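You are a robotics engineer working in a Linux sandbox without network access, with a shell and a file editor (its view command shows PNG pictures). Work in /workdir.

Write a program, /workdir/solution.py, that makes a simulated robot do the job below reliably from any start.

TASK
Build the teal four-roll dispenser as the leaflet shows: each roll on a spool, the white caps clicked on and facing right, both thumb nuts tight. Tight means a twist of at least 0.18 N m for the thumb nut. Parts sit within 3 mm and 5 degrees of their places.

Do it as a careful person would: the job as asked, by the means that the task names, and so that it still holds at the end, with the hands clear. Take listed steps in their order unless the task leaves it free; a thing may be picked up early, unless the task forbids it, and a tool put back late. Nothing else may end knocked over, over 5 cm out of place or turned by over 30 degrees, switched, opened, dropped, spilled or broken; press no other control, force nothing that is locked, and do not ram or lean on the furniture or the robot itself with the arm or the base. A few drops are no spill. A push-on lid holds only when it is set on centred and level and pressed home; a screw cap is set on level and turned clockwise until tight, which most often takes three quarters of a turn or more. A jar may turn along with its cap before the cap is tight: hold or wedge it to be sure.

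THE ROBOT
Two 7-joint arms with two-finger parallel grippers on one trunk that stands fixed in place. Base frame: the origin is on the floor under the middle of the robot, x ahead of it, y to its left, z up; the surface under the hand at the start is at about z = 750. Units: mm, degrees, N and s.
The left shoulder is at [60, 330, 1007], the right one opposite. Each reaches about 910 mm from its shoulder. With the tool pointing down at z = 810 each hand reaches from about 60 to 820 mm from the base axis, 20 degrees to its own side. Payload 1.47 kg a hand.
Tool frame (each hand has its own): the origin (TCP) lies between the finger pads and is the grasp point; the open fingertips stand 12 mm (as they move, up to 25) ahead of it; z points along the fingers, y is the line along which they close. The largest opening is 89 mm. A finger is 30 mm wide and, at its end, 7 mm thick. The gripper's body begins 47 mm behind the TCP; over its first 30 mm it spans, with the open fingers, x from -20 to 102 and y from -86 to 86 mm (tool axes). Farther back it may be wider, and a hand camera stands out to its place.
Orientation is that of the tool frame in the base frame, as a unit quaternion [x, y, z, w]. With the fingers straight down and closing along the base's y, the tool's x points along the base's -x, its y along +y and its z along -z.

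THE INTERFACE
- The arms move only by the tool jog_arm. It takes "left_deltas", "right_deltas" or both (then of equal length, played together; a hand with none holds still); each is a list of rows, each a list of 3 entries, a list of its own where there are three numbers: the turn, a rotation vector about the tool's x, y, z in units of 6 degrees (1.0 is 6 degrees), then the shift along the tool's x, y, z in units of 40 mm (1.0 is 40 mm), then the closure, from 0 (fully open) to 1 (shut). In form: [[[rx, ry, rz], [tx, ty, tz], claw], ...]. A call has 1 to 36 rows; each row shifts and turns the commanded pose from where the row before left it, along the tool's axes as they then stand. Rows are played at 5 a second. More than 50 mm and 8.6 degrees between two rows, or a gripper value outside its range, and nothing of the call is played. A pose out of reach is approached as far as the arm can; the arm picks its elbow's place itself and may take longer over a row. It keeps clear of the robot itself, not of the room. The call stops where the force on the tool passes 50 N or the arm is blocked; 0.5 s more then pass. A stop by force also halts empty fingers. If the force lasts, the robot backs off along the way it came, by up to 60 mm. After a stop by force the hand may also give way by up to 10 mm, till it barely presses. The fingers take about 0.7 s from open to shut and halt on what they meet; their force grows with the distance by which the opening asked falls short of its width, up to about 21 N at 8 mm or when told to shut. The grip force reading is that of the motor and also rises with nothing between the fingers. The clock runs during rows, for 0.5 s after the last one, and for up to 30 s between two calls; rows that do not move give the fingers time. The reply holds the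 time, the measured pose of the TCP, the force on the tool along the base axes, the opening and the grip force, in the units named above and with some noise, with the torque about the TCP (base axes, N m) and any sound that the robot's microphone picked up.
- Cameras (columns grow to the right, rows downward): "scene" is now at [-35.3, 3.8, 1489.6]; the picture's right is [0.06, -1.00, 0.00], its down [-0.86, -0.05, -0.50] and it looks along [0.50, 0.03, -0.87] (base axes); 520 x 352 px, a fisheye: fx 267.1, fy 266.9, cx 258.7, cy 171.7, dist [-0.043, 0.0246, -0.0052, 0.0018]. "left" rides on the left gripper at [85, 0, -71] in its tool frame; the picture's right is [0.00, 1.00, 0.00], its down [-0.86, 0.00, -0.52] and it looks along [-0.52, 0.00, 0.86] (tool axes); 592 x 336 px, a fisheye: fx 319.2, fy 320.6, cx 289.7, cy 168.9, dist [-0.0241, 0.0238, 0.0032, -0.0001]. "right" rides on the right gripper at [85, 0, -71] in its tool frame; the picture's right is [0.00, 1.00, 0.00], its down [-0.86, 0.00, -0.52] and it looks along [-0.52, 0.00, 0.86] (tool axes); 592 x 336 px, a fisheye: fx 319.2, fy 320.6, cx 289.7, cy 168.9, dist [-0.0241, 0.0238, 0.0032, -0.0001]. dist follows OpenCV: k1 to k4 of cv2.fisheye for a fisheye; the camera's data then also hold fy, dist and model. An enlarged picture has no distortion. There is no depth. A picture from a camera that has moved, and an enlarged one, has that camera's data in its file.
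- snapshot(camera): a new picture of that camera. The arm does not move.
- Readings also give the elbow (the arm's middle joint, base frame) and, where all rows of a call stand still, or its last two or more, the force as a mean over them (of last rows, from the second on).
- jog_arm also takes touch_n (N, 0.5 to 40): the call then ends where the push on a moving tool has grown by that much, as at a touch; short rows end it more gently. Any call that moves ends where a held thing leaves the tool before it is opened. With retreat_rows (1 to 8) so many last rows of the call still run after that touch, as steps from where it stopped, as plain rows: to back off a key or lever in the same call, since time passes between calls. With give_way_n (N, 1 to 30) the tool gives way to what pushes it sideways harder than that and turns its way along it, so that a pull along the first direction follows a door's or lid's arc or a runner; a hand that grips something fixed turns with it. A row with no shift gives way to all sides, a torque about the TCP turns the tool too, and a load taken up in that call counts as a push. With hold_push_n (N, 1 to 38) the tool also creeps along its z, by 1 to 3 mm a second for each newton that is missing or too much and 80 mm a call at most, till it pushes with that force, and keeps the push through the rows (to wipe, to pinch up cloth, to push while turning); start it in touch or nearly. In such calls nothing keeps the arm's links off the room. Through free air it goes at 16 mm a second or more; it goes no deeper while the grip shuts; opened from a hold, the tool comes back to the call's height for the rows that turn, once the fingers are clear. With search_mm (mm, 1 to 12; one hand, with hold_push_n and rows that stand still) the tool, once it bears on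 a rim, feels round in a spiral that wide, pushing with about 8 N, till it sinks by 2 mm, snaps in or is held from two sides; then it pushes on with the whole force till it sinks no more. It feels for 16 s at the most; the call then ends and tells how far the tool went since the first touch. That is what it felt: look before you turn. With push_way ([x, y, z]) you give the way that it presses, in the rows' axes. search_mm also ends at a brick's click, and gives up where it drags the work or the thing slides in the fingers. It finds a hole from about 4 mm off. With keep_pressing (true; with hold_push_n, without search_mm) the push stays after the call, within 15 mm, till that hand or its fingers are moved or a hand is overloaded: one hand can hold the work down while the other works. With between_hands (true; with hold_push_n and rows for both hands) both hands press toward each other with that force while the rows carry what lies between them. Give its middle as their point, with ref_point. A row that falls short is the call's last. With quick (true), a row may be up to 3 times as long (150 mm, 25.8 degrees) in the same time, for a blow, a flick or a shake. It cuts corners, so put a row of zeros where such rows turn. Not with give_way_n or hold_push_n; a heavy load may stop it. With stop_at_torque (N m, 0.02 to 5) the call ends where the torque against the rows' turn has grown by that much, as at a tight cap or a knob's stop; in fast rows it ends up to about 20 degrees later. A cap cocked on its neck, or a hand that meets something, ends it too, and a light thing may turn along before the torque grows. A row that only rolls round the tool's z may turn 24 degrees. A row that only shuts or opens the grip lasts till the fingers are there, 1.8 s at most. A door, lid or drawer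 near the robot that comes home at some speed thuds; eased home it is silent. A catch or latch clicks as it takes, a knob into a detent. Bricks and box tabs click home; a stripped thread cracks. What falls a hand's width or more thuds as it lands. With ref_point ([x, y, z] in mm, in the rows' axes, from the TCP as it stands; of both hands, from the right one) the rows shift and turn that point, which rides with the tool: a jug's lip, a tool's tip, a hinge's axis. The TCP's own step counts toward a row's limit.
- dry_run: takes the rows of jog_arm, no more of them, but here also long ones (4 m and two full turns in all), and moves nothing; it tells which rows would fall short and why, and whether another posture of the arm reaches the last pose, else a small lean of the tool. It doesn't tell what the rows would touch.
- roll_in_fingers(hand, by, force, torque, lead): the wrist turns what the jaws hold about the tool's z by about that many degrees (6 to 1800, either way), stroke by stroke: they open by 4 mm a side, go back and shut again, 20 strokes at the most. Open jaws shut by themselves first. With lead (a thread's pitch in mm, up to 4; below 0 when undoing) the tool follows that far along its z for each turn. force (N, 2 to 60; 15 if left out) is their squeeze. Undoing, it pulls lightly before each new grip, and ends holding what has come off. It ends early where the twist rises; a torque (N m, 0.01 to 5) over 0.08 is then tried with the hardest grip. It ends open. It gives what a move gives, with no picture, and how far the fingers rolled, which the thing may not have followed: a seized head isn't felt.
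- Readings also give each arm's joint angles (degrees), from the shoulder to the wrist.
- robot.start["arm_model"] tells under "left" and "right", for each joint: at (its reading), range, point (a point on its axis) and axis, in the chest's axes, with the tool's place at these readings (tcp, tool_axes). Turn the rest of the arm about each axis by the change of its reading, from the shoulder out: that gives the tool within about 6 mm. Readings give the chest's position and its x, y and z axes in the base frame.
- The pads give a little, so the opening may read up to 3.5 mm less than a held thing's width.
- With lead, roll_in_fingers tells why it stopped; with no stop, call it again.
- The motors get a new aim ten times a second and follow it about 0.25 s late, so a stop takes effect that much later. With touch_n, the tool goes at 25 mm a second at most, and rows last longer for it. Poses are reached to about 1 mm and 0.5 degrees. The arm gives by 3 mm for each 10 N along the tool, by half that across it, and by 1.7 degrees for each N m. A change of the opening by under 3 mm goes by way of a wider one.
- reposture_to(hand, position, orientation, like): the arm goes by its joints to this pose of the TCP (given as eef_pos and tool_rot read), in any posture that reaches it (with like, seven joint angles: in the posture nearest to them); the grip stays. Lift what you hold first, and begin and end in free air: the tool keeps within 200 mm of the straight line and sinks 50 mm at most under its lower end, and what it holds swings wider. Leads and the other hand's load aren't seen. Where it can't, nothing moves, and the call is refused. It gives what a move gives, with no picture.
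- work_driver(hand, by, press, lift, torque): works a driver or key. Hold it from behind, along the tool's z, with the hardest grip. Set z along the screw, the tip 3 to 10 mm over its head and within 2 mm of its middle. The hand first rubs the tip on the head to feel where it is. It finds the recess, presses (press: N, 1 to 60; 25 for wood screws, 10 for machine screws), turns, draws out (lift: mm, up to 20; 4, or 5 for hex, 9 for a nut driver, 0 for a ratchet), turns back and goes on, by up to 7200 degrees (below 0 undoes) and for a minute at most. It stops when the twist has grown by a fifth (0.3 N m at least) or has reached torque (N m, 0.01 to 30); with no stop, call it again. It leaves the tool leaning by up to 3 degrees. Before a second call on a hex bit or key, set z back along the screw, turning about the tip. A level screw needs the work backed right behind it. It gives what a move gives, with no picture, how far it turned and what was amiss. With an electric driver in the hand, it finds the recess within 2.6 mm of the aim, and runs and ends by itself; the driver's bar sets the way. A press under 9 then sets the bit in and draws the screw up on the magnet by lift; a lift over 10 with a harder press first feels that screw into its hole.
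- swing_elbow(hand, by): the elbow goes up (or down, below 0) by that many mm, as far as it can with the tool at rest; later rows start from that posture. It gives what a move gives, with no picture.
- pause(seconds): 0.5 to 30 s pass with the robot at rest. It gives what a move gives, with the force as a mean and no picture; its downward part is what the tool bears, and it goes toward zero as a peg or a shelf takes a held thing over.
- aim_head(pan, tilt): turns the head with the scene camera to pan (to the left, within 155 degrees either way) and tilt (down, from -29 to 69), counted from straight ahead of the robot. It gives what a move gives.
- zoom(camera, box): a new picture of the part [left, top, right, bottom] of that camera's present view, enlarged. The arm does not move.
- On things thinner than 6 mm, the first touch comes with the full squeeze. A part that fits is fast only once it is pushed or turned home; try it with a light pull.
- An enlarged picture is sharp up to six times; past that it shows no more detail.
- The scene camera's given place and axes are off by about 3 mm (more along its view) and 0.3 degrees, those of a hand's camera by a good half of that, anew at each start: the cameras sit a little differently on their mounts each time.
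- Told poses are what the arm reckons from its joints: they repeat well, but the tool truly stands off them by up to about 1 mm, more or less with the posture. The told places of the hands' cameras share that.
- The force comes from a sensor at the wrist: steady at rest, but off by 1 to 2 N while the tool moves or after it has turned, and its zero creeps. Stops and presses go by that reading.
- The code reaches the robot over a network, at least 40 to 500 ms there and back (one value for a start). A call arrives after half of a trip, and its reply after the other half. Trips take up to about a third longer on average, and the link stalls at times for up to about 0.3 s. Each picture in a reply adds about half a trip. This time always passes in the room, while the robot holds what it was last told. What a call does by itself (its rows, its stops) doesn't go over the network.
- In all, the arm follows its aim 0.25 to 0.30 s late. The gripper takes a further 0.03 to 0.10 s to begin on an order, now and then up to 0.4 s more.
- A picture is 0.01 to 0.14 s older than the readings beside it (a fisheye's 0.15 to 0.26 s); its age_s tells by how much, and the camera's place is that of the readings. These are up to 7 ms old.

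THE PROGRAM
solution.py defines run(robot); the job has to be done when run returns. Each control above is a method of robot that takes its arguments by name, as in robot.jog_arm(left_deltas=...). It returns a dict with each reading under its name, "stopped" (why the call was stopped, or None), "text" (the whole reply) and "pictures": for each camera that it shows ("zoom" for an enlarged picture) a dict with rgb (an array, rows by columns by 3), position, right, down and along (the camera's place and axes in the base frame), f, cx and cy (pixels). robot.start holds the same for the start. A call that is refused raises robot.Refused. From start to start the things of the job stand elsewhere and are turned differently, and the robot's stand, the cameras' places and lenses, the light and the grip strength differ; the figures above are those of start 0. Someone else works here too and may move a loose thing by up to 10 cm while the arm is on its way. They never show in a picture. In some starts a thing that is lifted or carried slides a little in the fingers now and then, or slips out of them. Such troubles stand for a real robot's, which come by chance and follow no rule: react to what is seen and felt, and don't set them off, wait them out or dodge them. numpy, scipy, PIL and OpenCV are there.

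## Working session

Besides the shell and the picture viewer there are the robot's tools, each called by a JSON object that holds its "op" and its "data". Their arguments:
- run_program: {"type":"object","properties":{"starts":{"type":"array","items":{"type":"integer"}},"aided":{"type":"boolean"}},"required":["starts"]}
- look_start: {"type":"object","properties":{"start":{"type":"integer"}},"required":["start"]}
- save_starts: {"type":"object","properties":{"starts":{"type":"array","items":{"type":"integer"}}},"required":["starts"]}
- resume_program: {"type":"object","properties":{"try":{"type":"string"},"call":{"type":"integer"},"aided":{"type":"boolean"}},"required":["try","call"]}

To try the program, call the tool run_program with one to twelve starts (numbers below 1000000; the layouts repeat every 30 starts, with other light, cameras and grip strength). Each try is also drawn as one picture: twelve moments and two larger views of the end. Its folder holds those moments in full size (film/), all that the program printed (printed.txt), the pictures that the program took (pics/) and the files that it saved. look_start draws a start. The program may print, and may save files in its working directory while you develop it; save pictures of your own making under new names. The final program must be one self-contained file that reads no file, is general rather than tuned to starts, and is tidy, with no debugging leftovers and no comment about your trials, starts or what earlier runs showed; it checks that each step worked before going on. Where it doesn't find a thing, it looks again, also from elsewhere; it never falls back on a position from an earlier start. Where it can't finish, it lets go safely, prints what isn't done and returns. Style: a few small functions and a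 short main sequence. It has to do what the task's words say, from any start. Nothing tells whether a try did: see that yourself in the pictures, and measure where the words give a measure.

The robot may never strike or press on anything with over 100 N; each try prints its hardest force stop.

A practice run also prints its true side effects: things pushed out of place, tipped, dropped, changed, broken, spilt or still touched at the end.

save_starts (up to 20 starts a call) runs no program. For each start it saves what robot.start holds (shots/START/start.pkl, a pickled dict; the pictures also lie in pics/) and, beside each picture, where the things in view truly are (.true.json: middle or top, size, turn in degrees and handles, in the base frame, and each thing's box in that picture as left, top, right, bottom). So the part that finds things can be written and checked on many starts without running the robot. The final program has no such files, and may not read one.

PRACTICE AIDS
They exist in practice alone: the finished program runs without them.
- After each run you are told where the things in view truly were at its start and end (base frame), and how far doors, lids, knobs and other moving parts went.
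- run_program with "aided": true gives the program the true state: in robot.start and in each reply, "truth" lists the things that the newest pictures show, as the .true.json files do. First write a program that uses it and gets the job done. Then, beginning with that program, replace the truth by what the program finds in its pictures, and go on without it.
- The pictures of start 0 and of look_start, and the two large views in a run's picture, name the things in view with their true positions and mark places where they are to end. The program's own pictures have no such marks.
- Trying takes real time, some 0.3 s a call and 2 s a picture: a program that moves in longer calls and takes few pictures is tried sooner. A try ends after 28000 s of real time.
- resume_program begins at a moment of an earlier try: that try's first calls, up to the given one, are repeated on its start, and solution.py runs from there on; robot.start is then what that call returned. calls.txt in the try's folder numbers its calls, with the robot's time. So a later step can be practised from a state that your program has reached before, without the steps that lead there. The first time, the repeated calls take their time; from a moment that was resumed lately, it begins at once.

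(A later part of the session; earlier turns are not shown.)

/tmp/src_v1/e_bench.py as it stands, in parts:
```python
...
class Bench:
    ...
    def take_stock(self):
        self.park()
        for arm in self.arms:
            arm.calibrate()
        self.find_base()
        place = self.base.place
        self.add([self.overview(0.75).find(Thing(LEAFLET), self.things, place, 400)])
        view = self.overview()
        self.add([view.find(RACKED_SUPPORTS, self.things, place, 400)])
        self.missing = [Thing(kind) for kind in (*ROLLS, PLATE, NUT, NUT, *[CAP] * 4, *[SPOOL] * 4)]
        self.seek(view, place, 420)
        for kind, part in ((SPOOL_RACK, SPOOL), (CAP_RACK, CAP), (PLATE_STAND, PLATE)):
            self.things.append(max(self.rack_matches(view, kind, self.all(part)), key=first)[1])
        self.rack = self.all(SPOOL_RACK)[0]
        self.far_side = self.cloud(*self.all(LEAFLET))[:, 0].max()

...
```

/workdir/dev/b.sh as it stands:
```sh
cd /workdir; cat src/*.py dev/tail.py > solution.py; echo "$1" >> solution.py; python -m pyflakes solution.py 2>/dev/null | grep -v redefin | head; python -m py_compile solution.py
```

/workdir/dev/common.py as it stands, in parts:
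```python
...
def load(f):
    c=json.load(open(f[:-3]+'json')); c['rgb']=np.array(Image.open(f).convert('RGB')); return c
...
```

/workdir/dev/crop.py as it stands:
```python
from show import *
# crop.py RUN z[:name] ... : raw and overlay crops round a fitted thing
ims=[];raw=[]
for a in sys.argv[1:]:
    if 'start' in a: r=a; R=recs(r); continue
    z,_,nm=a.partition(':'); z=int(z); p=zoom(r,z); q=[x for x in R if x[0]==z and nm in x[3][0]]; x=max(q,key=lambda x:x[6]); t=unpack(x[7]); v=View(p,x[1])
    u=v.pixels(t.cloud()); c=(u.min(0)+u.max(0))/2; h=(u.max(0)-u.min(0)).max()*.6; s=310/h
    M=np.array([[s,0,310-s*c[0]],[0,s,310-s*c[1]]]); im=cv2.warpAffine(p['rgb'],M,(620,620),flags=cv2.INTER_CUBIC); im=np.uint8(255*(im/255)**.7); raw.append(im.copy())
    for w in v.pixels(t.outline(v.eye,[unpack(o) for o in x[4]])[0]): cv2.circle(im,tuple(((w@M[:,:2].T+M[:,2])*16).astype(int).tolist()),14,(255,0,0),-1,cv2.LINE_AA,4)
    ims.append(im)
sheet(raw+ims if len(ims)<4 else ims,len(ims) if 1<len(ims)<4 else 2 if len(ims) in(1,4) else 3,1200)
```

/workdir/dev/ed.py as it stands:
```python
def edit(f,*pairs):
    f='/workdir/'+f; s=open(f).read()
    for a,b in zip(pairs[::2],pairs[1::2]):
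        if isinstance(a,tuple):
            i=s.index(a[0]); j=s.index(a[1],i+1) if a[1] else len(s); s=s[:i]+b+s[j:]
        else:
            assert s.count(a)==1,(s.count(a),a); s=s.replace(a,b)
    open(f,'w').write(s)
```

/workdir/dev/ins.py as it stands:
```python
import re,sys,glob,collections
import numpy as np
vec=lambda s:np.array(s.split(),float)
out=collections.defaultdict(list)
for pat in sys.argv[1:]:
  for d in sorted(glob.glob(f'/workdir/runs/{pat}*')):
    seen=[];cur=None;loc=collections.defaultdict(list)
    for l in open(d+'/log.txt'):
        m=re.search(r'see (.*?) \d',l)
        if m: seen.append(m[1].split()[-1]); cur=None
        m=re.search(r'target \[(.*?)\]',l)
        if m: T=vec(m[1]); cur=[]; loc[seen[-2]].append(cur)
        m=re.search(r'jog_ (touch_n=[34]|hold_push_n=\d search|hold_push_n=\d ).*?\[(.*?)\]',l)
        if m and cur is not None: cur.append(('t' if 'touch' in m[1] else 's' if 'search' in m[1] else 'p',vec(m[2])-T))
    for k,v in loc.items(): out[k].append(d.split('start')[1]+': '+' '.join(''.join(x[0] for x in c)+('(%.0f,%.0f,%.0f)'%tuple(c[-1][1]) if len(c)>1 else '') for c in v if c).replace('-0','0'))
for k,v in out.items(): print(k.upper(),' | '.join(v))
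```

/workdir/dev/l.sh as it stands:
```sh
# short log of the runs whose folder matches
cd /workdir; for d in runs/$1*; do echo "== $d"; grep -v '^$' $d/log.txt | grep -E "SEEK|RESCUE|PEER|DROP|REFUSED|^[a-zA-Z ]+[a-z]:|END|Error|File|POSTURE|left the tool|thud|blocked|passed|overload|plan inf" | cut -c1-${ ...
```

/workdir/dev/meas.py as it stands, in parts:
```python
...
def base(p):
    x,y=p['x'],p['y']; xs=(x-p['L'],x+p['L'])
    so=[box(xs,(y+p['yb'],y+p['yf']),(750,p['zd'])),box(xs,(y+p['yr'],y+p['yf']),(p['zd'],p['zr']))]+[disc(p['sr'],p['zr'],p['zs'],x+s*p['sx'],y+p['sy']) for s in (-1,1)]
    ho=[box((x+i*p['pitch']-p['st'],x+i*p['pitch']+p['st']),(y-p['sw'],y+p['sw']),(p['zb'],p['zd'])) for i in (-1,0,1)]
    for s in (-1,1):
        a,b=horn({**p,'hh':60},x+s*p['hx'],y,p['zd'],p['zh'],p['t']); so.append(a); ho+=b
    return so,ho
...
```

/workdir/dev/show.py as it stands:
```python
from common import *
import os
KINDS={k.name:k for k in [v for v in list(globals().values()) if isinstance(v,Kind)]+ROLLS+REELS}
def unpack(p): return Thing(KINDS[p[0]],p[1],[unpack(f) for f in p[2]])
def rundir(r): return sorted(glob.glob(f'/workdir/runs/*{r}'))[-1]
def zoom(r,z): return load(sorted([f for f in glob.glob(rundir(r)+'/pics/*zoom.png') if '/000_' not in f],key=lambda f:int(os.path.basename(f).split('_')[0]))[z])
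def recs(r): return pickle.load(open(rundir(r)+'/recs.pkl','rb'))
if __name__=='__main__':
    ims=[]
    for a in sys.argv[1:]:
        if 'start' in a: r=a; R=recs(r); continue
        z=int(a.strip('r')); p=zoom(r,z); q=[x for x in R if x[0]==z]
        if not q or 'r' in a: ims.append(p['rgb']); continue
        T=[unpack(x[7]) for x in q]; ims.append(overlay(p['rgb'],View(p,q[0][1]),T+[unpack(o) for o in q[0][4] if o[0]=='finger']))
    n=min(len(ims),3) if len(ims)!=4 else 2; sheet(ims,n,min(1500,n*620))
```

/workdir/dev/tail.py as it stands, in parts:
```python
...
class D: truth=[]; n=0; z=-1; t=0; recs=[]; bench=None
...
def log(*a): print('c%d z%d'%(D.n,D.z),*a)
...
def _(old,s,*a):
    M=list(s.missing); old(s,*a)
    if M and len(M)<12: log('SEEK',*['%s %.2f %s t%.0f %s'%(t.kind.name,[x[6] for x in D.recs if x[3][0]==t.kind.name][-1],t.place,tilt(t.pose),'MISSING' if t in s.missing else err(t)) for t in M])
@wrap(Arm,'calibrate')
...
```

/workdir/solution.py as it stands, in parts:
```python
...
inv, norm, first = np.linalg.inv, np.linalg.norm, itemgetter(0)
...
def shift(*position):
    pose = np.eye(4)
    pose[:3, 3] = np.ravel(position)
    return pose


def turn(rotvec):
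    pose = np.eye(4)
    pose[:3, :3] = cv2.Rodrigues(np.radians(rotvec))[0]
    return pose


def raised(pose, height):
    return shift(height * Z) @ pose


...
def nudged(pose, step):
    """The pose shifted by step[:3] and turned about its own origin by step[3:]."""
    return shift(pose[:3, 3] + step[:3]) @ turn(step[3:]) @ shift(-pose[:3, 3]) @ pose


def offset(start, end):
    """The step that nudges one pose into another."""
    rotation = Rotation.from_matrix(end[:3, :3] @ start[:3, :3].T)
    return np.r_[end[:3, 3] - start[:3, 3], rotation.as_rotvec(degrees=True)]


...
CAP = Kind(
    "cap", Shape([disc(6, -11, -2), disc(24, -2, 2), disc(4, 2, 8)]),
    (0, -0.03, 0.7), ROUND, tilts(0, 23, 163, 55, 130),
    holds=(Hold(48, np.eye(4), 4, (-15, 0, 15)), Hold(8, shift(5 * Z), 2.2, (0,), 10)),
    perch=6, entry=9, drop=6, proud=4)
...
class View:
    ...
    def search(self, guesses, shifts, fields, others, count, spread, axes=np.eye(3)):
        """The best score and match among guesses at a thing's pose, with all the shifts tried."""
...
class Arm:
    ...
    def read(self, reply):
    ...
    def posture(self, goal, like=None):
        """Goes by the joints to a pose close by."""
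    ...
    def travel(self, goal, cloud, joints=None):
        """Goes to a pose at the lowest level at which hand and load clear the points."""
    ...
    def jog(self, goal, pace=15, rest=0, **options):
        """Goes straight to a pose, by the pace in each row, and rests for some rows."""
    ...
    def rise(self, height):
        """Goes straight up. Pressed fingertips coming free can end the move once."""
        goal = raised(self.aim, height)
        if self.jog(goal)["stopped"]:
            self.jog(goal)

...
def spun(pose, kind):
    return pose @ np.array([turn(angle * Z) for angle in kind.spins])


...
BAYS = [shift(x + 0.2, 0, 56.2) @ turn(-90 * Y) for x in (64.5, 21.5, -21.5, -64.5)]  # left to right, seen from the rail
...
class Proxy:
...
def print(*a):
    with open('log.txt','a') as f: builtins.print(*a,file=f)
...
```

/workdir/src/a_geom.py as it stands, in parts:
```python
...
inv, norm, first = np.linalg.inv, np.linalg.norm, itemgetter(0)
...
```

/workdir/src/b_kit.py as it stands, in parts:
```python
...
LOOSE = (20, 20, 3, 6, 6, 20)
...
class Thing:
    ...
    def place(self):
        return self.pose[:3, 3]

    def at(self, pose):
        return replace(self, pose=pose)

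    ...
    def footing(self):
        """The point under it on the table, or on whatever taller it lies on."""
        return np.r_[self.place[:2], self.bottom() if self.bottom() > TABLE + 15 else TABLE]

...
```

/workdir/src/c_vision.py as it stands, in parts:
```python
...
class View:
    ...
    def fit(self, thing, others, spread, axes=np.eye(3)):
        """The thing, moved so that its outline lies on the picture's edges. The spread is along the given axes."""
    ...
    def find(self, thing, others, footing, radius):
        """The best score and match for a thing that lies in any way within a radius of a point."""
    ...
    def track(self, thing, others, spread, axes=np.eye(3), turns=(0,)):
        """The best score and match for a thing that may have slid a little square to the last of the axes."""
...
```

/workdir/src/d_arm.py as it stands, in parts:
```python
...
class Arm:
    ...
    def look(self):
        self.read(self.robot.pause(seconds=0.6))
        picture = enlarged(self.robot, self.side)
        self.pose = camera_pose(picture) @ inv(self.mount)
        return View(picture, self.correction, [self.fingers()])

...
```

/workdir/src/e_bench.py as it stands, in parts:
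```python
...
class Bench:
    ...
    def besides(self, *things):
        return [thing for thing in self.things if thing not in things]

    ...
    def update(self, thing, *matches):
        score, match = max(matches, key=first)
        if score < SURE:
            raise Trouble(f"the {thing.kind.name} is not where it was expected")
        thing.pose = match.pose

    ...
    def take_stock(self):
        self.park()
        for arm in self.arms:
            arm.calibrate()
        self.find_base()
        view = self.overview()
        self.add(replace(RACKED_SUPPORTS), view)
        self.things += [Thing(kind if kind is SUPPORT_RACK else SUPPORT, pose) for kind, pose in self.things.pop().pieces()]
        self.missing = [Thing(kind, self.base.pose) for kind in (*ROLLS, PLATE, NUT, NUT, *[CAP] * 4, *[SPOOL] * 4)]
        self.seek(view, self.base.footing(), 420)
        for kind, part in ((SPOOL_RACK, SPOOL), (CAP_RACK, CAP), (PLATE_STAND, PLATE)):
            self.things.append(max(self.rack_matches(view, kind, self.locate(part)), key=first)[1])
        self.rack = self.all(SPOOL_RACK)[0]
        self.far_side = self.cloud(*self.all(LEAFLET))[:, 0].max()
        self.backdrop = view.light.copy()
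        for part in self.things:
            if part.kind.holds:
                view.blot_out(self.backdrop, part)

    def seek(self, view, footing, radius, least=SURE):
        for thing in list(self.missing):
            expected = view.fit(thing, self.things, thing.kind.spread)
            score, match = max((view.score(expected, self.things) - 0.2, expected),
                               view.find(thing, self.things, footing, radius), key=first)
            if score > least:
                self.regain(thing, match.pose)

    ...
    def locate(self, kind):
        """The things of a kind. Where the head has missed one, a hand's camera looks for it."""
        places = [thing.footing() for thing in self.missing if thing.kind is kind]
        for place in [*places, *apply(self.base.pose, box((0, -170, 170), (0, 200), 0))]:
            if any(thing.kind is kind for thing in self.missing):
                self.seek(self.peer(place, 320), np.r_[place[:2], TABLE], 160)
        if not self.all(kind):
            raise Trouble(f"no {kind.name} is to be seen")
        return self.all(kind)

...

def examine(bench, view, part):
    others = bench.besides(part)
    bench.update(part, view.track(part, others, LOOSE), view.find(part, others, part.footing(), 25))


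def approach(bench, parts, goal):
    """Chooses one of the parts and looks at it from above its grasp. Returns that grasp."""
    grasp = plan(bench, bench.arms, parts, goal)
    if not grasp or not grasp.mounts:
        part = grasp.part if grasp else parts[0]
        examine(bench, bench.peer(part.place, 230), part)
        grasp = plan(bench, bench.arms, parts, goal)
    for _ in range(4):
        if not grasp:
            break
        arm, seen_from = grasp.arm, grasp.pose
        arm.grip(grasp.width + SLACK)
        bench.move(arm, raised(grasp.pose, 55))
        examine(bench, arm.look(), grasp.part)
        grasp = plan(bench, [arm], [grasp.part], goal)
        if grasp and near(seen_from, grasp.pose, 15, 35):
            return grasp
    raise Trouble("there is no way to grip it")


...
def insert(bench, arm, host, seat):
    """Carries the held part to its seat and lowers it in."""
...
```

View /workdir/pics/m.png

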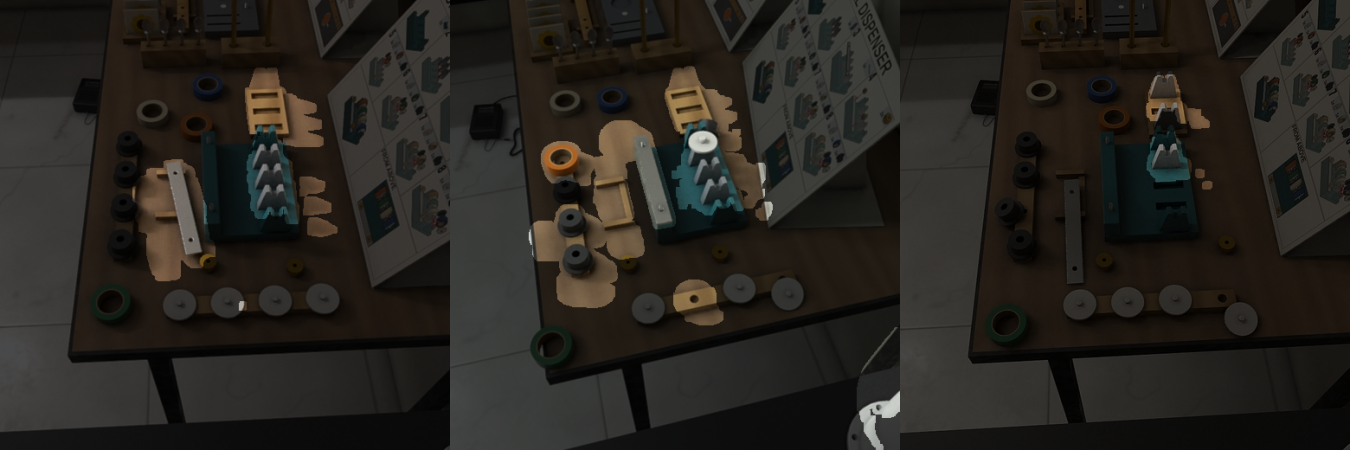

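```bash
cd /workdir && python - <<'E'
import sys,re; sys.path.insert(0,'dev')
from ed import edit
edit('src/e_bench.py',('            expected = view.fit','            if score > least'),'''            match = view.fit(thing, self.things, thing.kind.spread)
            score = view.score(match, self.things)
            if score < 0.5:
                score, match = view.find(thing, self.things, footing, radius)
''','[Thing(kind, self.base.pose) for','[Thing(kind) for',
"places = [thing.footing() for thing in self.missing if thing.kind is kind]","places = [thing.footing() for thing in self.missing if thing.kind is kind and thing.place.any()]",
('def examine(','def approach('),'''def examine(bench, view, part, goal):
    others = bench.besides(part)
    guesses = [part.at(pose) for pose in (part.pose, goal) if norm(pose[:3, 3] - part.place) < 45]
    bench.update(part, view.find(part, others, part.footing(), 25), *(view.track(it, others, LOOSE) for it in guesses))


''','230), part)','230), part, goal)','arm.look(), grasp.part)','arm.look(), grasp.part, goal)')
edit('dev/tail.py',"[x[6] for x in D.recs if x[3][0]==t.kind.name][-1]","([9]+[x[6] for x in D.recs if x[3][0]==t.kind.name and x[0]==D.z])[-1]")
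E
sh dev/b.sh "FAST=True"
```

```text
(no output)
```

{"op": "run_program", "data": {"starts": [2,9], "aided": true}}

```text
start 2: the program ran to its end; ended at 1561 s after 942 calls; force stops 0; side effects: none; picture: runs/029_start2/film.png
truly, at the start (base frame, mm): reel support middle [762.0, -122.0, 785.0], turned 180.0 degrees; reel support middle [720.0, -122.0, 785.0], turned 180.0 degrees; reel support middle [678.0, -122.0, 785.0], turned 180.0 degrees; tape spool middle [640.0, 133.0, 771.0], turned 180.0 degrees; orange tape roll middle [685.0, 12.0, 759.0], turned 178.0 degrees; tape spool middle [570.0, 133.0, 771.0], turned 180.0 degrees; green tape roll middle [332.0, 145.0, 759.0], turned -6.0 degrees; tape spool middle [500.0, 133.0, 771.0], turned 180.0 degrees; cream tape roll middle [724.0, 94.0, 759.0], turned 177.0 degrees; tape spool middle [430.0, 133.0, 771.0], turned 180.0 degrees; blue tape roll middle [791.0, -12.0, 759.0], turned -29.0 degrees; tear plate middle [477.0, 73.0, 763.0], turned -175.0 degrees; spool cap middle [323.0, 43.0, 765.0], turned 180.0 degrees; spool cap middle [323.0, -27.0, 765.0], turned 180.0 degrees; spool cap middle [323.0, -97.0, 765.0], turned 180.0 degrees; spool cap middle [323.0, -167.0, 765.0], turned 180.0 degrees
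truly, at the end (base frame, mm): reel support middle [492.0, -109.0, 787.0], turned -180.0 degrees; reel support middle [578.0, -109.0, 787.0], turned -180.0 degrees; reel support middle [534.0, -109.0, 787.0], turned -180.0 degrees; tape spool middle [603.0, -108.0, 806.0], turned 90.0 degrees; orange tape roll middle [598.0, -109.0, 805.0], turned 90.0 degrees; tape spool middle [560.0, -108.0, 806.0], turned 90.0 degrees; green tape roll middle [555.0, -109.0, 805.0], turned 90.0 degrees; tape spool middle [517.0, -109.0, 806.0], turned 90.0 degrees; cream tape roll middle [512.0, -109.0, 805.0], turned 90.0 degrees; tape spool middle [387.0, 132.0, 765.0], turned -143.0 degrees; blue tape roll middle [385.0, 132.0, 769.0], turned -113.0 degrees; tear plate middle [534.0, -9.0, 807.0], turned 180.0 degrees; spool cap middle [382.0, 132.0, 781.0], turned -5.0 degrees; spool cap middle [502.0, -109.0, 806.0], turned 90.0 degrees; spool cap middle [588.0, -109.0, 806.0], turned -89.0 degrees; spool cap middle [545.0, -109.0, 806.0], turned -90.0 degrees

start 9: the program ran to its end; ended at 1235 s after 845 calls; force stops 0; side effects: none; picture: runs/029_start9/film.png
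truly, at the start (base frame, mm): reel support middle [762.0, -222.0, 785.0], turned 180.0 degrees; reel support middle [720.0, -222.0, 785.0], turned 180.0 degrees; reel support middle [678.0, -222.0, 785.0], turned 180.0 degrees; tape spool middle [640.0, 33.0, 771.0], turned 180.0 degrees; orange tape roll middle [677.0, -82.0, 759.0], turned -178.0 degrees; tape spool middle [570.0, 33.0, 771.0], turned -180.0 degrees; green tape roll middle [299.0, 88.0, 759.0], turned -130.0 degrees; tape spool middle [484.0, 77.0, 765.0], turned -163.0 degrees; cream tape roll middle [793.0, 9.0, 759.0], turned 180.0 degrees; tape spool middle [392.0, 40.0, 765.0], turned -91.0 degrees; blue tape roll middle [782.0, -82.0, 759.0], turned -122.0 degrees; tear plate middle [535.0, -39.0, 764.0], turned 180.0 degrees; spool cap middle [323.0, -57.0, 765.0], turned -180.0 degrees; spool cap middle [323.0, -127.0, 765.0], turned 180.0 degrees; spool cap middle [323.0, -197.0, 765.0], turned 180.0 degrees; spool cap middle [300.0, -266.0, 761.0], turned 114.0 degrees
truly, at the end (base frame, mm): reel support middle [534.0, -208.0, 787.0], turned 180.0 degrees; reel support middle [577.0, -208.0, 787.0], turned 180.0 degrees; reel support middle [491.0, -208.0, 787.0], turned 180.0 degrees; tape spool middle [603.0, -208.0, 806.0], turned 90.0 degrees; orange tape roll middle [598.0, -208.0, 805.0], turned 90.0 degrees; tape spool middle [560.0, -207.0, 806.0], turned 90.0 degrees; green tape roll middle [555.0, -207.0, 805.0], turned -90.0 degrees; tape spool middle [517.0, -208.0, 806.0], turned 89.0 degrees; cream tape roll middle [512.0, -207.0, 805.0], turned 90.0 degrees; tape spool middle [475.0, -208.0, 806.0], turned 90.0 degrees; blue tape roll middle [470.0, -208.0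, 805.0], turned 90.0 degrees; tear plate middle [534.0, -108.0, 807.0], turned 180.0 degrees; spool cap middle [545.0, -207.0, 806.0], turned -90.0 degrees; spool cap middle [502.0, -208.0, 806.0], turned 89.0 degrees; spool cap middle [459.0, -208.0, 806.0], turned 90.0 degrees; spool cap middle [588.0, -208.0, 806.0], turned 90.0 degrees
```

```bash
cd /workdir; sh dev/l.sh 029; python dev/ins.py 029
```

```text
== runs/029_start2
c16 z3 PEER [530.8 -66.3 750. ] 340
c139 z20    repo [461.2  72.2 806.4] F [1.5 0.1 1.6] w 0.0 stopped: the held thing left the tool SHORT of [459.4  72.4 864.3]
tear plate: it slipped out of the fingers
c145 z21 SEEK tear plate 0.86 [477.6  71.6 764.5] t6 ERR [-0.4 -0.4  1.5] t7
c409 z61    repo [576.5 135.2 893.6] F [ 0.  -0.2 -0.1] w 46.8 heard: thud
c410 z61    repo [576.9 136.9 891.9] F [0.4 0.2 0.1] w 0.0 stopped: the held thing left the tool SHORT of [563.4  54.  892. ] POSTURE [8.4, 58.7, 2.2, 44.9, 23.4, 114.4, 35.2] [31.6 46.2 -0.
green reel: it slipped out of the fingers
c414 z62 SEEK green reel 0.38 [551.1 166.5 774.8] t13 ERR [-4.9 -1.5  4.8] t17
green reel: it does not go in
c483 z71 SEEK green reel 0.37 [550.2 167.8 774.6] t14 ERR [-4.8 -1.2  5.6] t16
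c545 z80    repo [587.9 118.2 831.5] F [-0.3 -0.7  0.2] w 0.0 stopped: the held thing left the tool SHORT of [574.3 119.6 830.8]
cream roll: it slipped out of the fingers
c551 z81 SEEK cream roll 0.78 [655.1  82.4 759.4] t1 ERR [0.1 0.4 0.4] t0
cap: the cap is not where it was expected
c723 z107 SEEK cap 0.31 [391.7 126.7 766.3] t10 ERR [ 56.5 110.6  -8.2] t73 spool 0.08 [429.9 133.  775.9] t0 MISSING
c723 z107 PEER [429.9 133.  750. ] 320
c728 z108 SEEK spool 0.11 [429.9 133.  775.9] t0 MISSING
c728 z108 PEER [ 533.4 -108.   749.4] 320
c737 z109 SEEK spool 0.06 [429.9 133.  775.9] t0 MISSING
c737 z109 PEER [532.4  92.  749.7] 320
c746 z110 SEEK spool 0.11 [429.9 133.  775.9] t0 MISSING
c746 z110 PEER [ 363.4 -108.9  747.8] 320
c750 z111 SEEK spool 0.10 [429.9 133.  775.9] t0 MISSING
c750 z111 PEER [362.4  91.1 748. ] 320
c754 z112 SEEK spool 0.16 [429.9 133.  775.9] t0 MISSING
c754 z112 PEER [ 703.4 -107.1  751.1] 320
c759 z113 SEEK spool 0.03 [429.9 133.  775.9] t0 MISSING
c759 z113 PEER [702.4  92.9 751.3] 320
c763 z114 SEEK spool 0.05 [429.9 133.  775.9] t0 MISSING
cap: no spool is to be seen
c767 z115 SEEK spool 0.89 [389.8 127.7 770. ] t28 ERR [2.1 1.6 0.3] t16 cap 0.15 [391.7 126.7 766.3] t10 MISSING
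c767 z115 PEER [391.7 126.7 750. ] 320
c771 z116 SEEK cap 0.59 [334.9  16.9 771.4] t66 ERR [-1.5  0.9 -2.2] t73
c771 z116   plan 15.7 left cap [328.1  16.8 792.1] z [-0.1 -0.  -1. ] cam [ 1.   0.  -0.1] w 48 RESCUE
c771 z116 PEER [334.9  16.9 771.4] 230
c774 z117   plan 17.6 left cap [348.9  17.1 790.2] z [-0.2  0.  -1. ] cam [ 1.  -0.  -0.2] w 48 RESCUE
c778 z118   plan 15.7 left cap [341.6  17.2 794.7] z [-0.6 -0.  -0.8] cam [-0.8  0.   0.6] w 48 RESCUE
c781 z119   plan 16.9 left cap [338.2  16.4 795.6] z [-0.5  0.  -0.9] cam [-0.9  0.   0.5] w 48 RESCUE
cap: it had to be stood up first
c799 z120 SEEK cap 0.76 [667.5  34.5 766.9] t0 ERR [-5.5 -0.5  6.4] t0
cap: it does not sit right
cap: there is no way to grip it
cap: the spool is not where it was expected
c893 z135 SEEK cap 9.00 [382.5 128.9 779.7] t29 ERR [ 1.2 -0.  -1.6] t16 spool 9.00 [383.7 127.4 769.5] t29 ERR [ 0.3 -1.1 -0.1] t16
cap: it does not sit right
cap: there is no way to grip it
  File "solution.py", line 1211, in <lambda>
  File "solution.py", line 1247, in _
    try: return old(b,step,*a)
  File "solution.py", line 1156, in attempt
c942 z145 END t=1561 cpu=264
== runs/029_start9
c16 z3 PEER [ 538.7 -174.4  750. ] 340
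thumb nut: the fingers did not close on it
c179 z26 SEEK thumb nut 0.83 [338.3  -1.9 759.8] t1 
c222 z32    repo [428.5 -78.1 856.7] F [ 0.5 -1.1  1. ] w 0.0 stopped: the held thing left the tool SHORT of [ 465.8 -107.7  879.4]
thumb nut: it slipped out of the fingers
c227 z33 SEEK thumb nut 0.79 [405.9 -53.4 759.7] t1 
green reel: it does not go in
c549 z82 SEEK green reel 0.57 [568.2  33.4 775.1] t1 ERR [-2.8  0.4  0.1] t0
cap: it does not sit right
c845 z128 END t=1235 cpu=205
SUPPORT 2: tp(0,0,2) tp(0,0,1) t | 9: tps(0,-2,-1) tps(-1,0,0) tps(0,-1,0)
PLATE 2: t | 9: t
NUT 2: t t | 9: t t
ROLL 2: tps(3,0,1) tp(0,0,3) tps(2,-2,0) t | 9: t tps(3,0,0) t tp(0,0,3)
CAP 2: t t t t t | 9: t t t t
REEL 2: t t t t t t t t tt(25,280,-26) t t t t t t t t | 9: t t t t t t t tt(42,246,-14) t t t t t t t t t t
SPOOL 9: t t
```

```bash
cd /workdir && cat > dev/r.sh <<'E'
# r.sh RUN from to [filter]
awk -v a=$2 -v b=$3 '/^c[0-9]/{n=substr($1,2)+0} n>=a&&n<=b' /workdir/runs/$1/log.txt | grep -E "${4:-.}" | tr -s ' ' | sed 's/\[ /[/g; s/ \]/]/g' | cut -c1-${5:-150}
E
sh dev/r.sh 029_start9 480 535 | grep -v "see base" | head -24; echo; sh dev/r.sh 029_start9 556 590 | head -16; echo; sh dev/r.sh 029_start9 165 176;  sh dev/r.sh 029_start9 208 222; echo; sh dev/r.sh 029_start2 695 722; grep -B7 "cap: it does not" runs/029_start9/log.txt | tr -s ' ' | cut -c1-140
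```

```text
c480 z73 weak base 0.41 [532.9 -207.6 749.5]
c480 z73 plan 39.4 left green reel [576.4 39. 791.5] z [-0.6 -0.4 -0.7] cam [0.6 0.4 -0.7] w 58 
c486 z74 see green reel 0.69/0.80 [570.5 34.9 775.8] t0.4 moved [0.1 -0.2 0.6] ERR [0.5 0.9 0.8] t0
c486 z74 plan 37.8 left green reel [576.7 38.2 792.1] z [-0.6 -0.3 -0.7] cam [0.6 0.3 -0.7] w 58 
c488 z74 jog_ touch_n=8 [575.8 38. 792.3] F [-0.1 -0.2 0.3] w 69.8
c498 z75 see green reel 0.66 [554.4 -206.5 845.8] t90.2 moved [1.3 -0. -1.4] ERR [-1.6 0.5 -1.2] t90
c498 z75 target [535.7 -207.1 813.4]
c500 z75 jog_ touch_n=4 [536.2 -207.6 846.7] F [-0.5 0.2 0.5] w 57.7 row 6: touch
c504 z76 see green reel 0.70 [552.6 -205.8 847.2] t89.3 moved [-0.1 -0. -0.1] ERR [-1.4 0.2 -0.8] t90
c504 z76 target [536.9 -207.2 813.2]
c506 z76 jog_ touch_n=4 [537.1 -208. 846.5] F [0. -0.3 0.7] w 57.7 row 6: touch
c510 z77 see green reel 0.73 [551.9 -206.4 846.9] t89.3 moved [-0.1 -0. 0.1] ERR [-1.1 0.6 -1.1] t90
c510 z77 target [535.2 -207.1 812.8]
c512 z77 jog_ touch_n=4 [535.3 -208.2 846.4] F [-0.3 -0.3 1.] w 57.7 row 5: touch
c516 z78 see green reel 0.75 [553.6 -205.9 846.9] t90.2 moved [0. -0.1 -0.] ERR [-1.4 1.1 -1.1] t91
c516 z78 target [537.5 -207.1 812.7]
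c518 z78 jog_ touch_n=4 [537.7 -208. 846.1] F [0. -0.2 0.5] w 57.7 row 6: touch
c522 z79 see green reel 0.70 [551. -206.3 846.7] t90.0 moved [0.2 -0. -0.] ERR [-1. 0.7 -1.3] t90
c522 z79 target [534.2 -207.1 812.6]
c524 z79 jog_ touch_n=4 [534.7 -208.2 846.1] F [0.1 -0.1 0.4] w 57.7 row 6: touch
c528 z80 see green reel 0.70 [552.7 -206.4 846.8] t90.1 moved [-0.1 -0. 0.] ERR [-1.3 0.6 -1.2] t90
c528 z80 target [536.1 -207. 812.6]
c530 z80 jog_ touch_n=4 [535.8 -207.6 845.9] F [0.4 0. 0.7] w 57.7 row 5: touch
c534 z81 see green reel 0.67 [552.3 -206. 846.3] t89.9 moved [0.2 -0.1 -0.4] ERR [-0.7 1. -1.7] t90

c557 z83 jog_ touch_n=8 [576.5 36.8 791.9] F [0.2 0.1 -0.5] w 69.8
c567 z84 see green reel 0.69 [553.4 -206.4 846.6] t90.2 moved [0.8 -0.1 0.1] ERR [-0.6 0.6 -1.4] t90
c567 z84 see base 0.59 [532.7 -207.5 748.9] t0.3 moved [0.3 -0.1 0.] 
c567 z84 target [536.7 -207.2 812.2]
c569 z84 jog_ touch_n=4 [537.1 -208. 845.8] F [0. 0.2 0.6] w 56.9 row 6: touch
c573 z85 see green reel 0.67 [553.2 -206.8 846.7] t90.0 moved [-0.3 -0.2 0.1] ERR [-0.8 0.2 -1.3] t91
c573 z85 see base 0.60 [532.7 -207.3 748.9] t0.3 moved [-0. 0.1 -0.] 
c573 z85 target [537.6 -206.9 812.]
c575 z85 jog_ touch_n=4 [538. -207.9 845.6] F [-0.3 -0.1 0.5] w 56.9 row 6: touch
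c579 z86 see green reel 0.66 [551.3 -206.6 846.5] t89.9 moved [-0.1 -0.1 0.] ERR [-1.7 0.4 -0.5] t91
c579 z86 see base 0.60 [532.7 -207.2 748.9] t0.3 moved [-0. 0.1 -0.] 
c579 z86 target [536.1 -206.7 811.8]
c581 z86 jog_ touch_n=4 [536.7 -207.7 845.6] F [-0.4 -0.2 0.5] w 56.9 row 6: touch
c585 z87 see green reel 0.66 [554.2 -206.3 846.8] t90.2 moved [0. -0.1 -0.] ERR [-1.8 0.7 -1.2] t91
c585 z87 see base 0.63 [532.7 -207.3 748.9] t0.3 moved [0.1 -0.1 -0.] 
c585 z87 target [538.5 -206.7 811.8]

c169 z25 see thumb nut 0.74/0.81 [408.7 -41.9 759.9] t1.3 moved [1.5 0.2 0.1] 
c169 z25 plan 14.0 left thumb nut [408.7 -42.4 779.8] z [-0. 0. -1.] cam [0.2 -1. -0.] w 24.5 
c171 z25 jog_ touch_n=8 [408.5 -42.6 780.] F [-0.1 0.6 0.7] w 36.3
thumb nut: the fingers did not close on it
c210 z31 weak base 0.39 [535.6 -207.7 749.3]
c210 z31 plan 14.5 left thumb nut [338.3 -2.2 779.7] z [0. 0. -1.] cam [-0.5 -0.9 -0.] w 24.5 
c216 z32 see thumb nut 0.33/0.69 [340.4 -2.4 760.6] t1.2 moved [2. -0.5 0.8] 
c216 z32 plan 13.8 left thumb nut [340.2 -2.8 780.5] z [0. 0. -1.] cam [-0.5 -0.9 -0.] w 24.5 
c218 z32 jog_ touch_n=8 [339.7 -2.8 781.2] F [-0.3 0.2 -0.1] w 35.9
c222 z32 repo [428.5 -78.1 856.7] F [0.5 -1.1 1.] w 0.0 stopped: the held thing left the tool SHORT of [465.8 -107.7 879.4]
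thumb nut: it slipped out of the fingers

c696 z104 weak base 0.35 [533.4 -108. 749.4]
c696 z104 plan 26.3 left cap [318. 35.7 781.2] z [0.2 -0. -1.] cam [-0.5 -0.9 -0.1] w 48 
c703 z105 see cap 0.81/0.65 [322.6 43.5 767.] t0.4 moved [-4.1 0.9 5.2] ERR [-0.4 0.5 0.5] t0
c703 z105 plan 16.2 left cap [322.5 43.4 785.9] z [0. 0. -1.] cam [0. -1. -0.] w 48 
c705 z105 jog_ touch_n=8 [322.6 43.7 786.1] F [0. 0.4 -0.8] w 60.0
c711 z105 repo [431.2 133. 846.3] F [-0.6 -1.1 6.] w 5.6 SHORT of [429.7 133.3 841.8]
c713 z106 see cap 0.13 [433.4 120.6 815.5] t6.5 moved [2.6 -12.4 -10.8] ERR [6.5 13.5 7.] t112
cap: the cap is not where it was expected
c715 z106 repo [324.9 43.9 813.9] F [4.5 3.6 4.1] w 5.2 SHORT of [322.5 43.7 811.4]
c716 z106 jog_ touch_n=4 [324.4 43.3 814.7] F [2.8 0.6 0.3] w 5.2 row 2: touch
c647 z96 jog_ touch_n=4 [500. 33.9 809. ] F [-0.1 -0.1 0.5] w 48.0 row 11: touch
c651 z97 see spool 0.95/0.60 [499.7 33.7 775.8] t0.3 moved [-0. -0.1 0.1] ERR [-0.2 0.7 -0.5] t0
c651 z97 see cap 0.83 [499.6 34.5 788.1] t1.8 moved [-0.1 0.7 1. ] ERR [-0.4 1.5 -0.4] t0
c654 z97 jog_ touch_n=8 [499.8 34.5 818.1] F [-0.2 -0.2 -0.1] w 13.7
c655 z97 jog_ hold_push_n=20 [501.2 33.4 814.4] F [-5.7 3.8 20.2] w 14.4 heard: snap
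c658 z98 see spool 0.95/0.60 [500.2 33.4 775.9] t0.3 moved [ 0.5 -0.4 0.1] ERR [ 0.2 0.4 -0.4] t0
c658 z98 see cap 0.73 [500.1 30.5 788.9] t11.1 moved [ 0.4 -4. 0.9] ERR [ 0.1 -2.2 1.5] t0
cap: it does not sit right
```

```bash
cd /workdir && cat > /tmp/s.py <<'E'
import sys,re; sys.path.insert(0,'/workdir/dev')
from show import *
np.set_printoptions(precision=1)
for r in sys.argv[1:]:
    R=recs(r); L=open(rundir(r)+'/log.txt').read(); last=None
    for i,x in enumerate(R):
        if 'reel' in x[3][0] and x[2]=='track' and len(x[5])>1:
            T=re.search(r' z%d +target \[(.*?)\]\n.*?\[(.*?)\]'%x[0],L)
            if not T or 'touch_n' not in T[0]: continue
            d=np.array(T[2].split(),float)-np.array(T[1].split(),float); b=R[i+1][7][1]
            if x[3][0]!=last: print('\n',r,x[3][0],'base yaw %.1f'%offset(np.eye(4),b)[5],end=': '); last=x[3][0]; k=0
            print('%.1f/%.1f%s'%(d[0]+(0,.8,-.8,1.6,-1.6,.4,-.4)[k%7],d[1],' IN' if d[2]<5 else ''),end='  '); k+=1
E
python /tmp/s.py 029_start2 029_start9
sh dev/b.sh; cat >> solution.py <<'E'

def run(robot):
    r=Proxy(robot); d='/workdir/runs/029_start9/'
    r.start=pickle.load(open(d+'start.pkl','rb')); arm=Arm(r,'left'); arm.read(r.pause(seconds=0.5)); arm.aim=arm.pose; arm.opening=0
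    R=[x for x in pickle.load(open(d+'recs.pkl','rb')) if x[0]==75]; H=inv(arm.pose)@R[0][7][1]; B=R[1][7][1]
    seat=min(spun(B@BAYS[1],CAP),key=lambda s:norm(offset(s,R[0][7][1])[3:])); T=seat@inv(H); print(offset(seat,R[0][7][1]))
    for yaw in (0,1.5,-1.5):
      for dx in np.arange(-1.5,1.6,.3):
        t=nudged(seat,np.array([dx,0,0,0,0,yaw]))@inv(H)
        arm.posture(raised(t,38))
        q=arm.jog(raised(t,27),pace=1.5,touch_n=3); o=offset(seat,arm.pose@H)
        print('P yaw %.1f dx %.1f'%(yaw,dx),o,'IN' if o[2]<30 else '')
        arm.jog(raised(arm.pose,8))
E
```

```text
 029_start2 orange reel base yaw 0.2: 0.6/-0.5  0.5/0.4 IN  
 029_start2 green reel base yaw 0.1: -0.1/-0.4  0.9/-0.6  -0.4/-0.9  2.1/-0.4  -1.6/-0.7  0.3/-0.7  -0.5/-0.5  0.5/-0.4  0.8/-0.6  -1.0/-0.4  0.6/0.6 IN  
 029_start2 cream reel base yaw 0.3: 0.7/-0.7  1.1/-0.4  -0.9/-0.7  0.8/-0.4 IN  
 029_start9 orange reel base yaw 0.4: -1.1/-0.6 IN  
 029_start9 green reel base yaw 0.0: 0.5/-0.5  1.0/-0.8  -0.7/-1.1  1.8/-0.9  -1.1/-1.1  0.1/-0.6  -0.3/-0.8  0.4/-0.8  1.2/-1.0  -0.2/-1.0  1.2/0.2 IN  
 029_start9 cream reel base yaw 0.3: 0.6/-0.7  0.2/0.3 IN  
 029_start9 blue reel base yaw -0.1: 0.1/-1.2  0.8/-0.9  -1.0/-0.7  1.4/-0.6 IN  
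```

{"op": "resume_program", "data": {"try": "029_start9", "call": 498}}

```text
start 9: the program ran to its end; ended at 874 s after 100 calls; force stops 0; side effects: disp roll1 is still touched; picture: runs/030_start9/film.png
truly, at the start (base frame, mm): reel support middle [762.0, -222.0, 785.0], turned 180.0 degrees; reel support middle [720.0, -222.0, 785.0], turned 180.0 degrees; reel support middle [678.0, -222.0, 785.0], turned 180.0 degrees; tape spool middle [640.0, 33.0, 771.0], turned 180.0 degrees; orange tape roll middle [677.0, -82.0, 759.0], turned -178.0 degrees; tape spool middle [570.0, 33.0, 771.0], turned -180.0 degrees; green tape roll middle [299.0, 88.0, 759.0], turned -130.0 degrees; tape spool middle [484.0, 77.0, 765.0], turned -163.0 degrees; cream tape roll middle [793.0, 9.0, 759.0], turned 180.0 degrees; tape spool middle [392.0, 40.0, 765.0], turned -91.0 degrees; blue tape roll middle [782.0, -82.0, 759.0], turned -122.0 degrees; tear plate middle [535.0, -39.0, 764.0], turned 180.0 degrees; spool cap middle [323.0, -57.0, 765.0], turned -180.0 degrees; spool cap middle [323.0, -127.0, 765.0], turned 180.0 degrees; spool cap middle [323.0, -197.0, 765.0], turned 180.0 degrees; spool cap middle [300.0, -266.0, 761.0], turned 114.0 degrees
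truly, at the end (base frame, mm): reel support middle [534.0, -208.0, 787.0], turned -180.0 degrees; reel support middle [577.0, -208.0, 787.0], turned 180.0 degrees; reel support middle [491.0, -208.0, 787.0], turned 180.0 degrees; tape spool middle [603.0, -208.0, 806.0], turned 90.0 degrees; orange tape roll middle [598.0, -208.0, 805.0], turned 90.0 degrees; tape spool middle [562.0, -208.0, 840.0], turned 116.0 degrees; green tape roll middle [557.0, -207.0, 841.0], turned -92.0 degrees; tape spool middle [500.0, 33.0, 771.0], turned -179.0 degrees; cream tape roll middle [793.0, 9.0, 759.0], turned 180.0 degrees; tape spool middle [430.0, 33.0, 771.0], turned -61.0 degrees; blue tape roll middle [782.0, -82.0, 759.0], turned -122.0 degrees; tear plate middle [534.0, -108.0, 807.0], turned 180.0 degrees; spool cap middle [546.0, -207.0, 840.0], turned -102.0 degrees; spool cap middle [323.0, -127.0, 765.0], turned 180.0 degrees; spool cap middle [323.0, -197.0, 765.0], turned 180.0 degrees; spool cap middle [588.0, -208.0, 806.0], turned 90.0 degrees
```

```bash
cd /workdir && grep -v "^c" runs/030_start9/log.txt | tr -s ' '; python dev/crop.py 029_start9 74:reel 75:reel 75:base
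```

```text
[ 0.6 0.7 40.2 0.1 -0.1 0.4]
P yaw 0.0 dx -1.5 [-1. -0.4 33. 0.1 -0.1 -0.1] 
P yaw 0.0 dx -1.2 [-0.9 -0.4 32.8 0.1 -0.1 -0.1] 
P yaw 0.0 dx -0.9 [-0.4 -0.5 32.7 0.1 -0.1 -0.1] 
P yaw 0.0 dx -0.6 [ 0.1 -0.4 32.3 0.1 -0.1 -0.1] 
P yaw 0.0 dx -0.3 [-0.1 -1. 32.5 0.1 -0.1 -0.1] 
P yaw 0.0 dx 0.0 [-0.1 -0.6 32.4 0.1 -0.1 -0.1] 
P yaw 0.0 dx 0.3 [ 0.4 -0.9 32.6 0.1 -0.1 -0.1] 
P yaw 0.0 dx 0.6 [ 1. -0.8 32.4 0.1 -0.1 -0.1] 
P yaw 0.0 dx 0.9 [ 1. -0.6 32.5 0.1 -0.1 -0.1] 
P yaw 0.0 dx 1.2 [ 1. -0.2 26.6 0.1 -0.1 -0.1] IN
P yaw 0.0 dx 1.5 [ 1.4 0. 26.8 0.1 -0.1 -0.1] IN
P yaw 1.5 dx -1.5 [-1.2 -0.7 32.3 0.2 -0.1 1.6] 
P yaw 1.5 dx -1.2 [-1.2 -0.5 32.6 0.2 -0.1 1.6] 
P yaw 1.5 dx -0.9 [-1. -0.2 32.5 0.2 -0.1 1.6] 
P yaw 1.5 dx -0.6 [-0.3 -0.5 32.8 0. -0.1 1.6] 
P yaw 1.5 dx -0.3 [-0.3 -0.4 32.6 0.2 -0.1 1.6] 
P yaw 1.5 dx 0.0 [-0.1 -0.4 32.9 0. -0.1 1.6] 
P yaw 1.5 dx 0.3 [ 0.4 -0.7 32.7 0.2 -0.1 1.6] 
P yaw 1.5 dx 0.6 [ 0.7 -0.6 32.8 0. -0.1 1.6] 
P yaw 1.5 dx 0.9 [ 0.8 -0.6 32.7 0.2 -0.1 1.6] 
P yaw 1.5 dx 1.2 [ 1.1 -0.9 32.1 0.2 -0.1 1.6] 
P yaw 1.5 dx 1.5 [ 0.9 -0.8 31.7 0.2 -0.1 1.6] 
P yaw -1.5 dx -1.5 [-1.2 -0.5 32.5 0.1 -0. -1.3] 
P yaw -1.5 dx -1.2 [-0.8 -0.6 32.5 0.1 -0. -1.3] 
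P yaw -1.5 dx -0.9 [-0.8 -0.5 32.2 0.1 -0. -1.3] 
P yaw -1.5 dx -0.6 [-0.6 -0.7 32.5 0.1 -0. -1.3] 
P yaw -1.5 dx -0.3 [ 0.1 -0.6 32.3 0.1 -0. -1.3] 
P yaw -1.5 dx 0.0 [ 0.2 -0.7 32.2 0.1 -0. -1.3] 
P yaw -1.5 dx 0.3 [ 0.2 -0.3 32.4 0.1 -0. -1.3] 
P yaw -1.5 dx 0.6 [ 0.2 -0.4 32.4 0.1 0. -1.3] 
P yaw -1.5 dx 0.9 [ 1.6 -0.7 32.3 0.1 -0. -1.3] 
P yaw -1.5 dx 1.2 [ 0.9 0.4 26. 0.3 -0. -1.3] IN
P yaw -1.5 dx 1.5 [ 2. 0.5 27. 0.3 -0. -1.3] IN
```

View /workdir/pics/m.png

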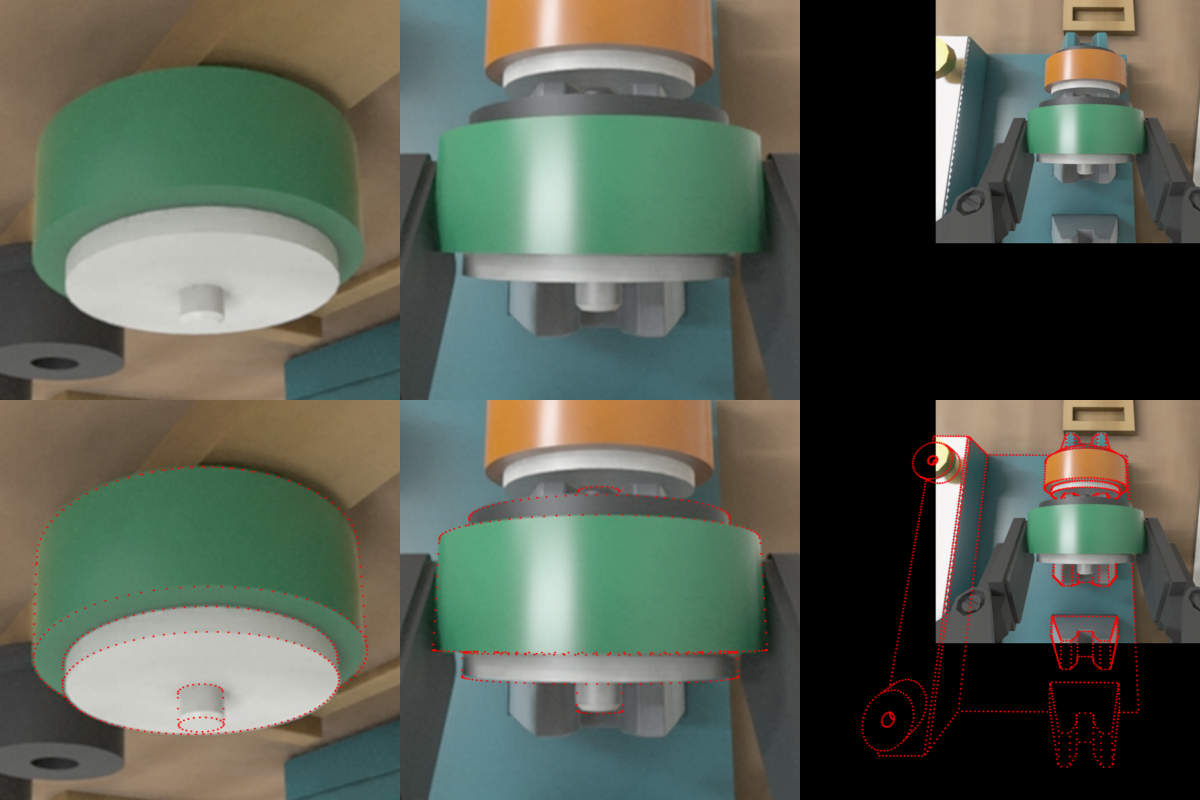

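```bash
cd /workdir && sh dev/b.sh; cat >> solution.py <<'E'

def run(robot):
    r=Proxy(robot); d='/workdir/runs/029_start9/'
    r.start=pickle.load(open(d+'start.pkl','rb')); arm=Arm(r,'left'); arm.read(r.pause(seconds=0.5)); arm.aim=arm.pose; arm.opening=0
    T0=arm.pose; rng=np.random.default_rng(0)
    for T in (T0,shift(640,30,870)@turn(180*X),shift(500,30,870)@turn(-90*Z)@turn(180*X)):
      arm.travel(raised(T,60),np.zeros((1,3)))
      for comp in (0,0,0,1,1,1):
        t=shift(*rng.uniform(-1,1,2),0)@T
        arm.posture(raised(t,14)); a=offset(t,arm.pose)
        arm.jog(raised(t,6),pace=2); b=offset(t,arm.pose)
        arm.jog(raised(nudged(t,-comp*b*(1,1,0,0,0,0)),2),pace=1.5,touch_n=4); c=offset(t,arm.pose)
        arm.jog(raised(arm.aim,-4),pace=1.5,touch_n=4)
        print('P',comp,a[:3],b,c,offset(t,arm.pose)[:3])
      arm.rise(60)
E
```

```text
(no output)
```

{"op": "resume_program", "data": {"try": "029_start9", "call": 498}}

```text
start 9: the program ran to its end; ended at 853 s after 81 calls; force stops 0; side effects: disp roll1 is still touched; picture: runs/031_start9/film.png
truly, at the start (base frame, mm): reel support middle [762.0, -222.0, 785.0], turned 180.0 degrees; reel support middle [720.0, -222.0, 785.0], turned 180.0 degrees; reel support middle [678.0, -222.0, 785.0], turned 180.0 degrees; tape spool middle [640.0, 33.0, 771.0], turned 180.0 degrees; orange tape roll middle [677.0, -82.0, 759.0], turned -178.0 degrees; tape spool middle [570.0, 33.0, 771.0], turned -180.0 degrees; green tape roll middle [299.0, 88.0, 759.0], turned -130.0 degrees; tape spool middle [484.0, 77.0, 765.0], turned -163.0 degrees; cream tape roll middle [793.0, 9.0, 759.0], turned 180.0 degrees; tape spool middle [392.0, 40.0, 765.0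], turned -91.0 degrees; blue tape roll middle [782.0, -82.0, 759.0], turned -122.0 degrees; tear plate middle [535.0, -39.0, 764.0], turned 180.0 degrees; spool cap middle [323.0, -57.0, 765.0], turned -180.0 degrees; spool cap middle [323.0, -127.0, 765.0], turned 180.0 degrees; spool cap middle [323.0, -197.0, 765.0], turned 180.0 degrees; spool cap middle [300.0, -266.0, 761.0], turned 114.0 degrees
truly, at the end (base frame, mm): reel support middle [535.0, -208.0, 787.0], turned -179.0 degrees; reel support middle [577.0, -208.0, 787.0], turned 180.0 degrees; reel support middle [491.0, -208.0, 787.0], turned 180.0 degrees; tape spool middle [603.0, -208.0, 806.0], turned 90.0 degrees; orange tape roll middle [598.0, -208.0, 805.0], turned 90.0 degrees; tape spool middle [499.0, 20.0, 906.0], turned 61.0 degrees; green tape roll middle [499.0, 23.0, 911.0], turned 167.0 degrees; tape spool middle [500.0, 33.0, 771.0], turned -179.0 degrees; cream tape roll middle [793.0, 9.0, 759.0], turned 180.0 degrees; tape spool middle [430.0, 33.0, 771.0], turned -61.0 degrees; blue tape roll middle [782.0, -82.0, 759.0], turned -122.0 degrees; tear plate middle [534.0, -108.0, 807.0], turned 180.0 degrees; spool cap middle [499.0, 31.0, 917.0], turned 83.0 degrees; spool cap middle [323.0, -127.0, 765.0], turned 180.0 degrees; spool cap middle [323.0, -197.0, 765.0], turned 180.0 degrees; spool cap middle [588.0, -208.0, 806.0], turned 90.0 degrees
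```

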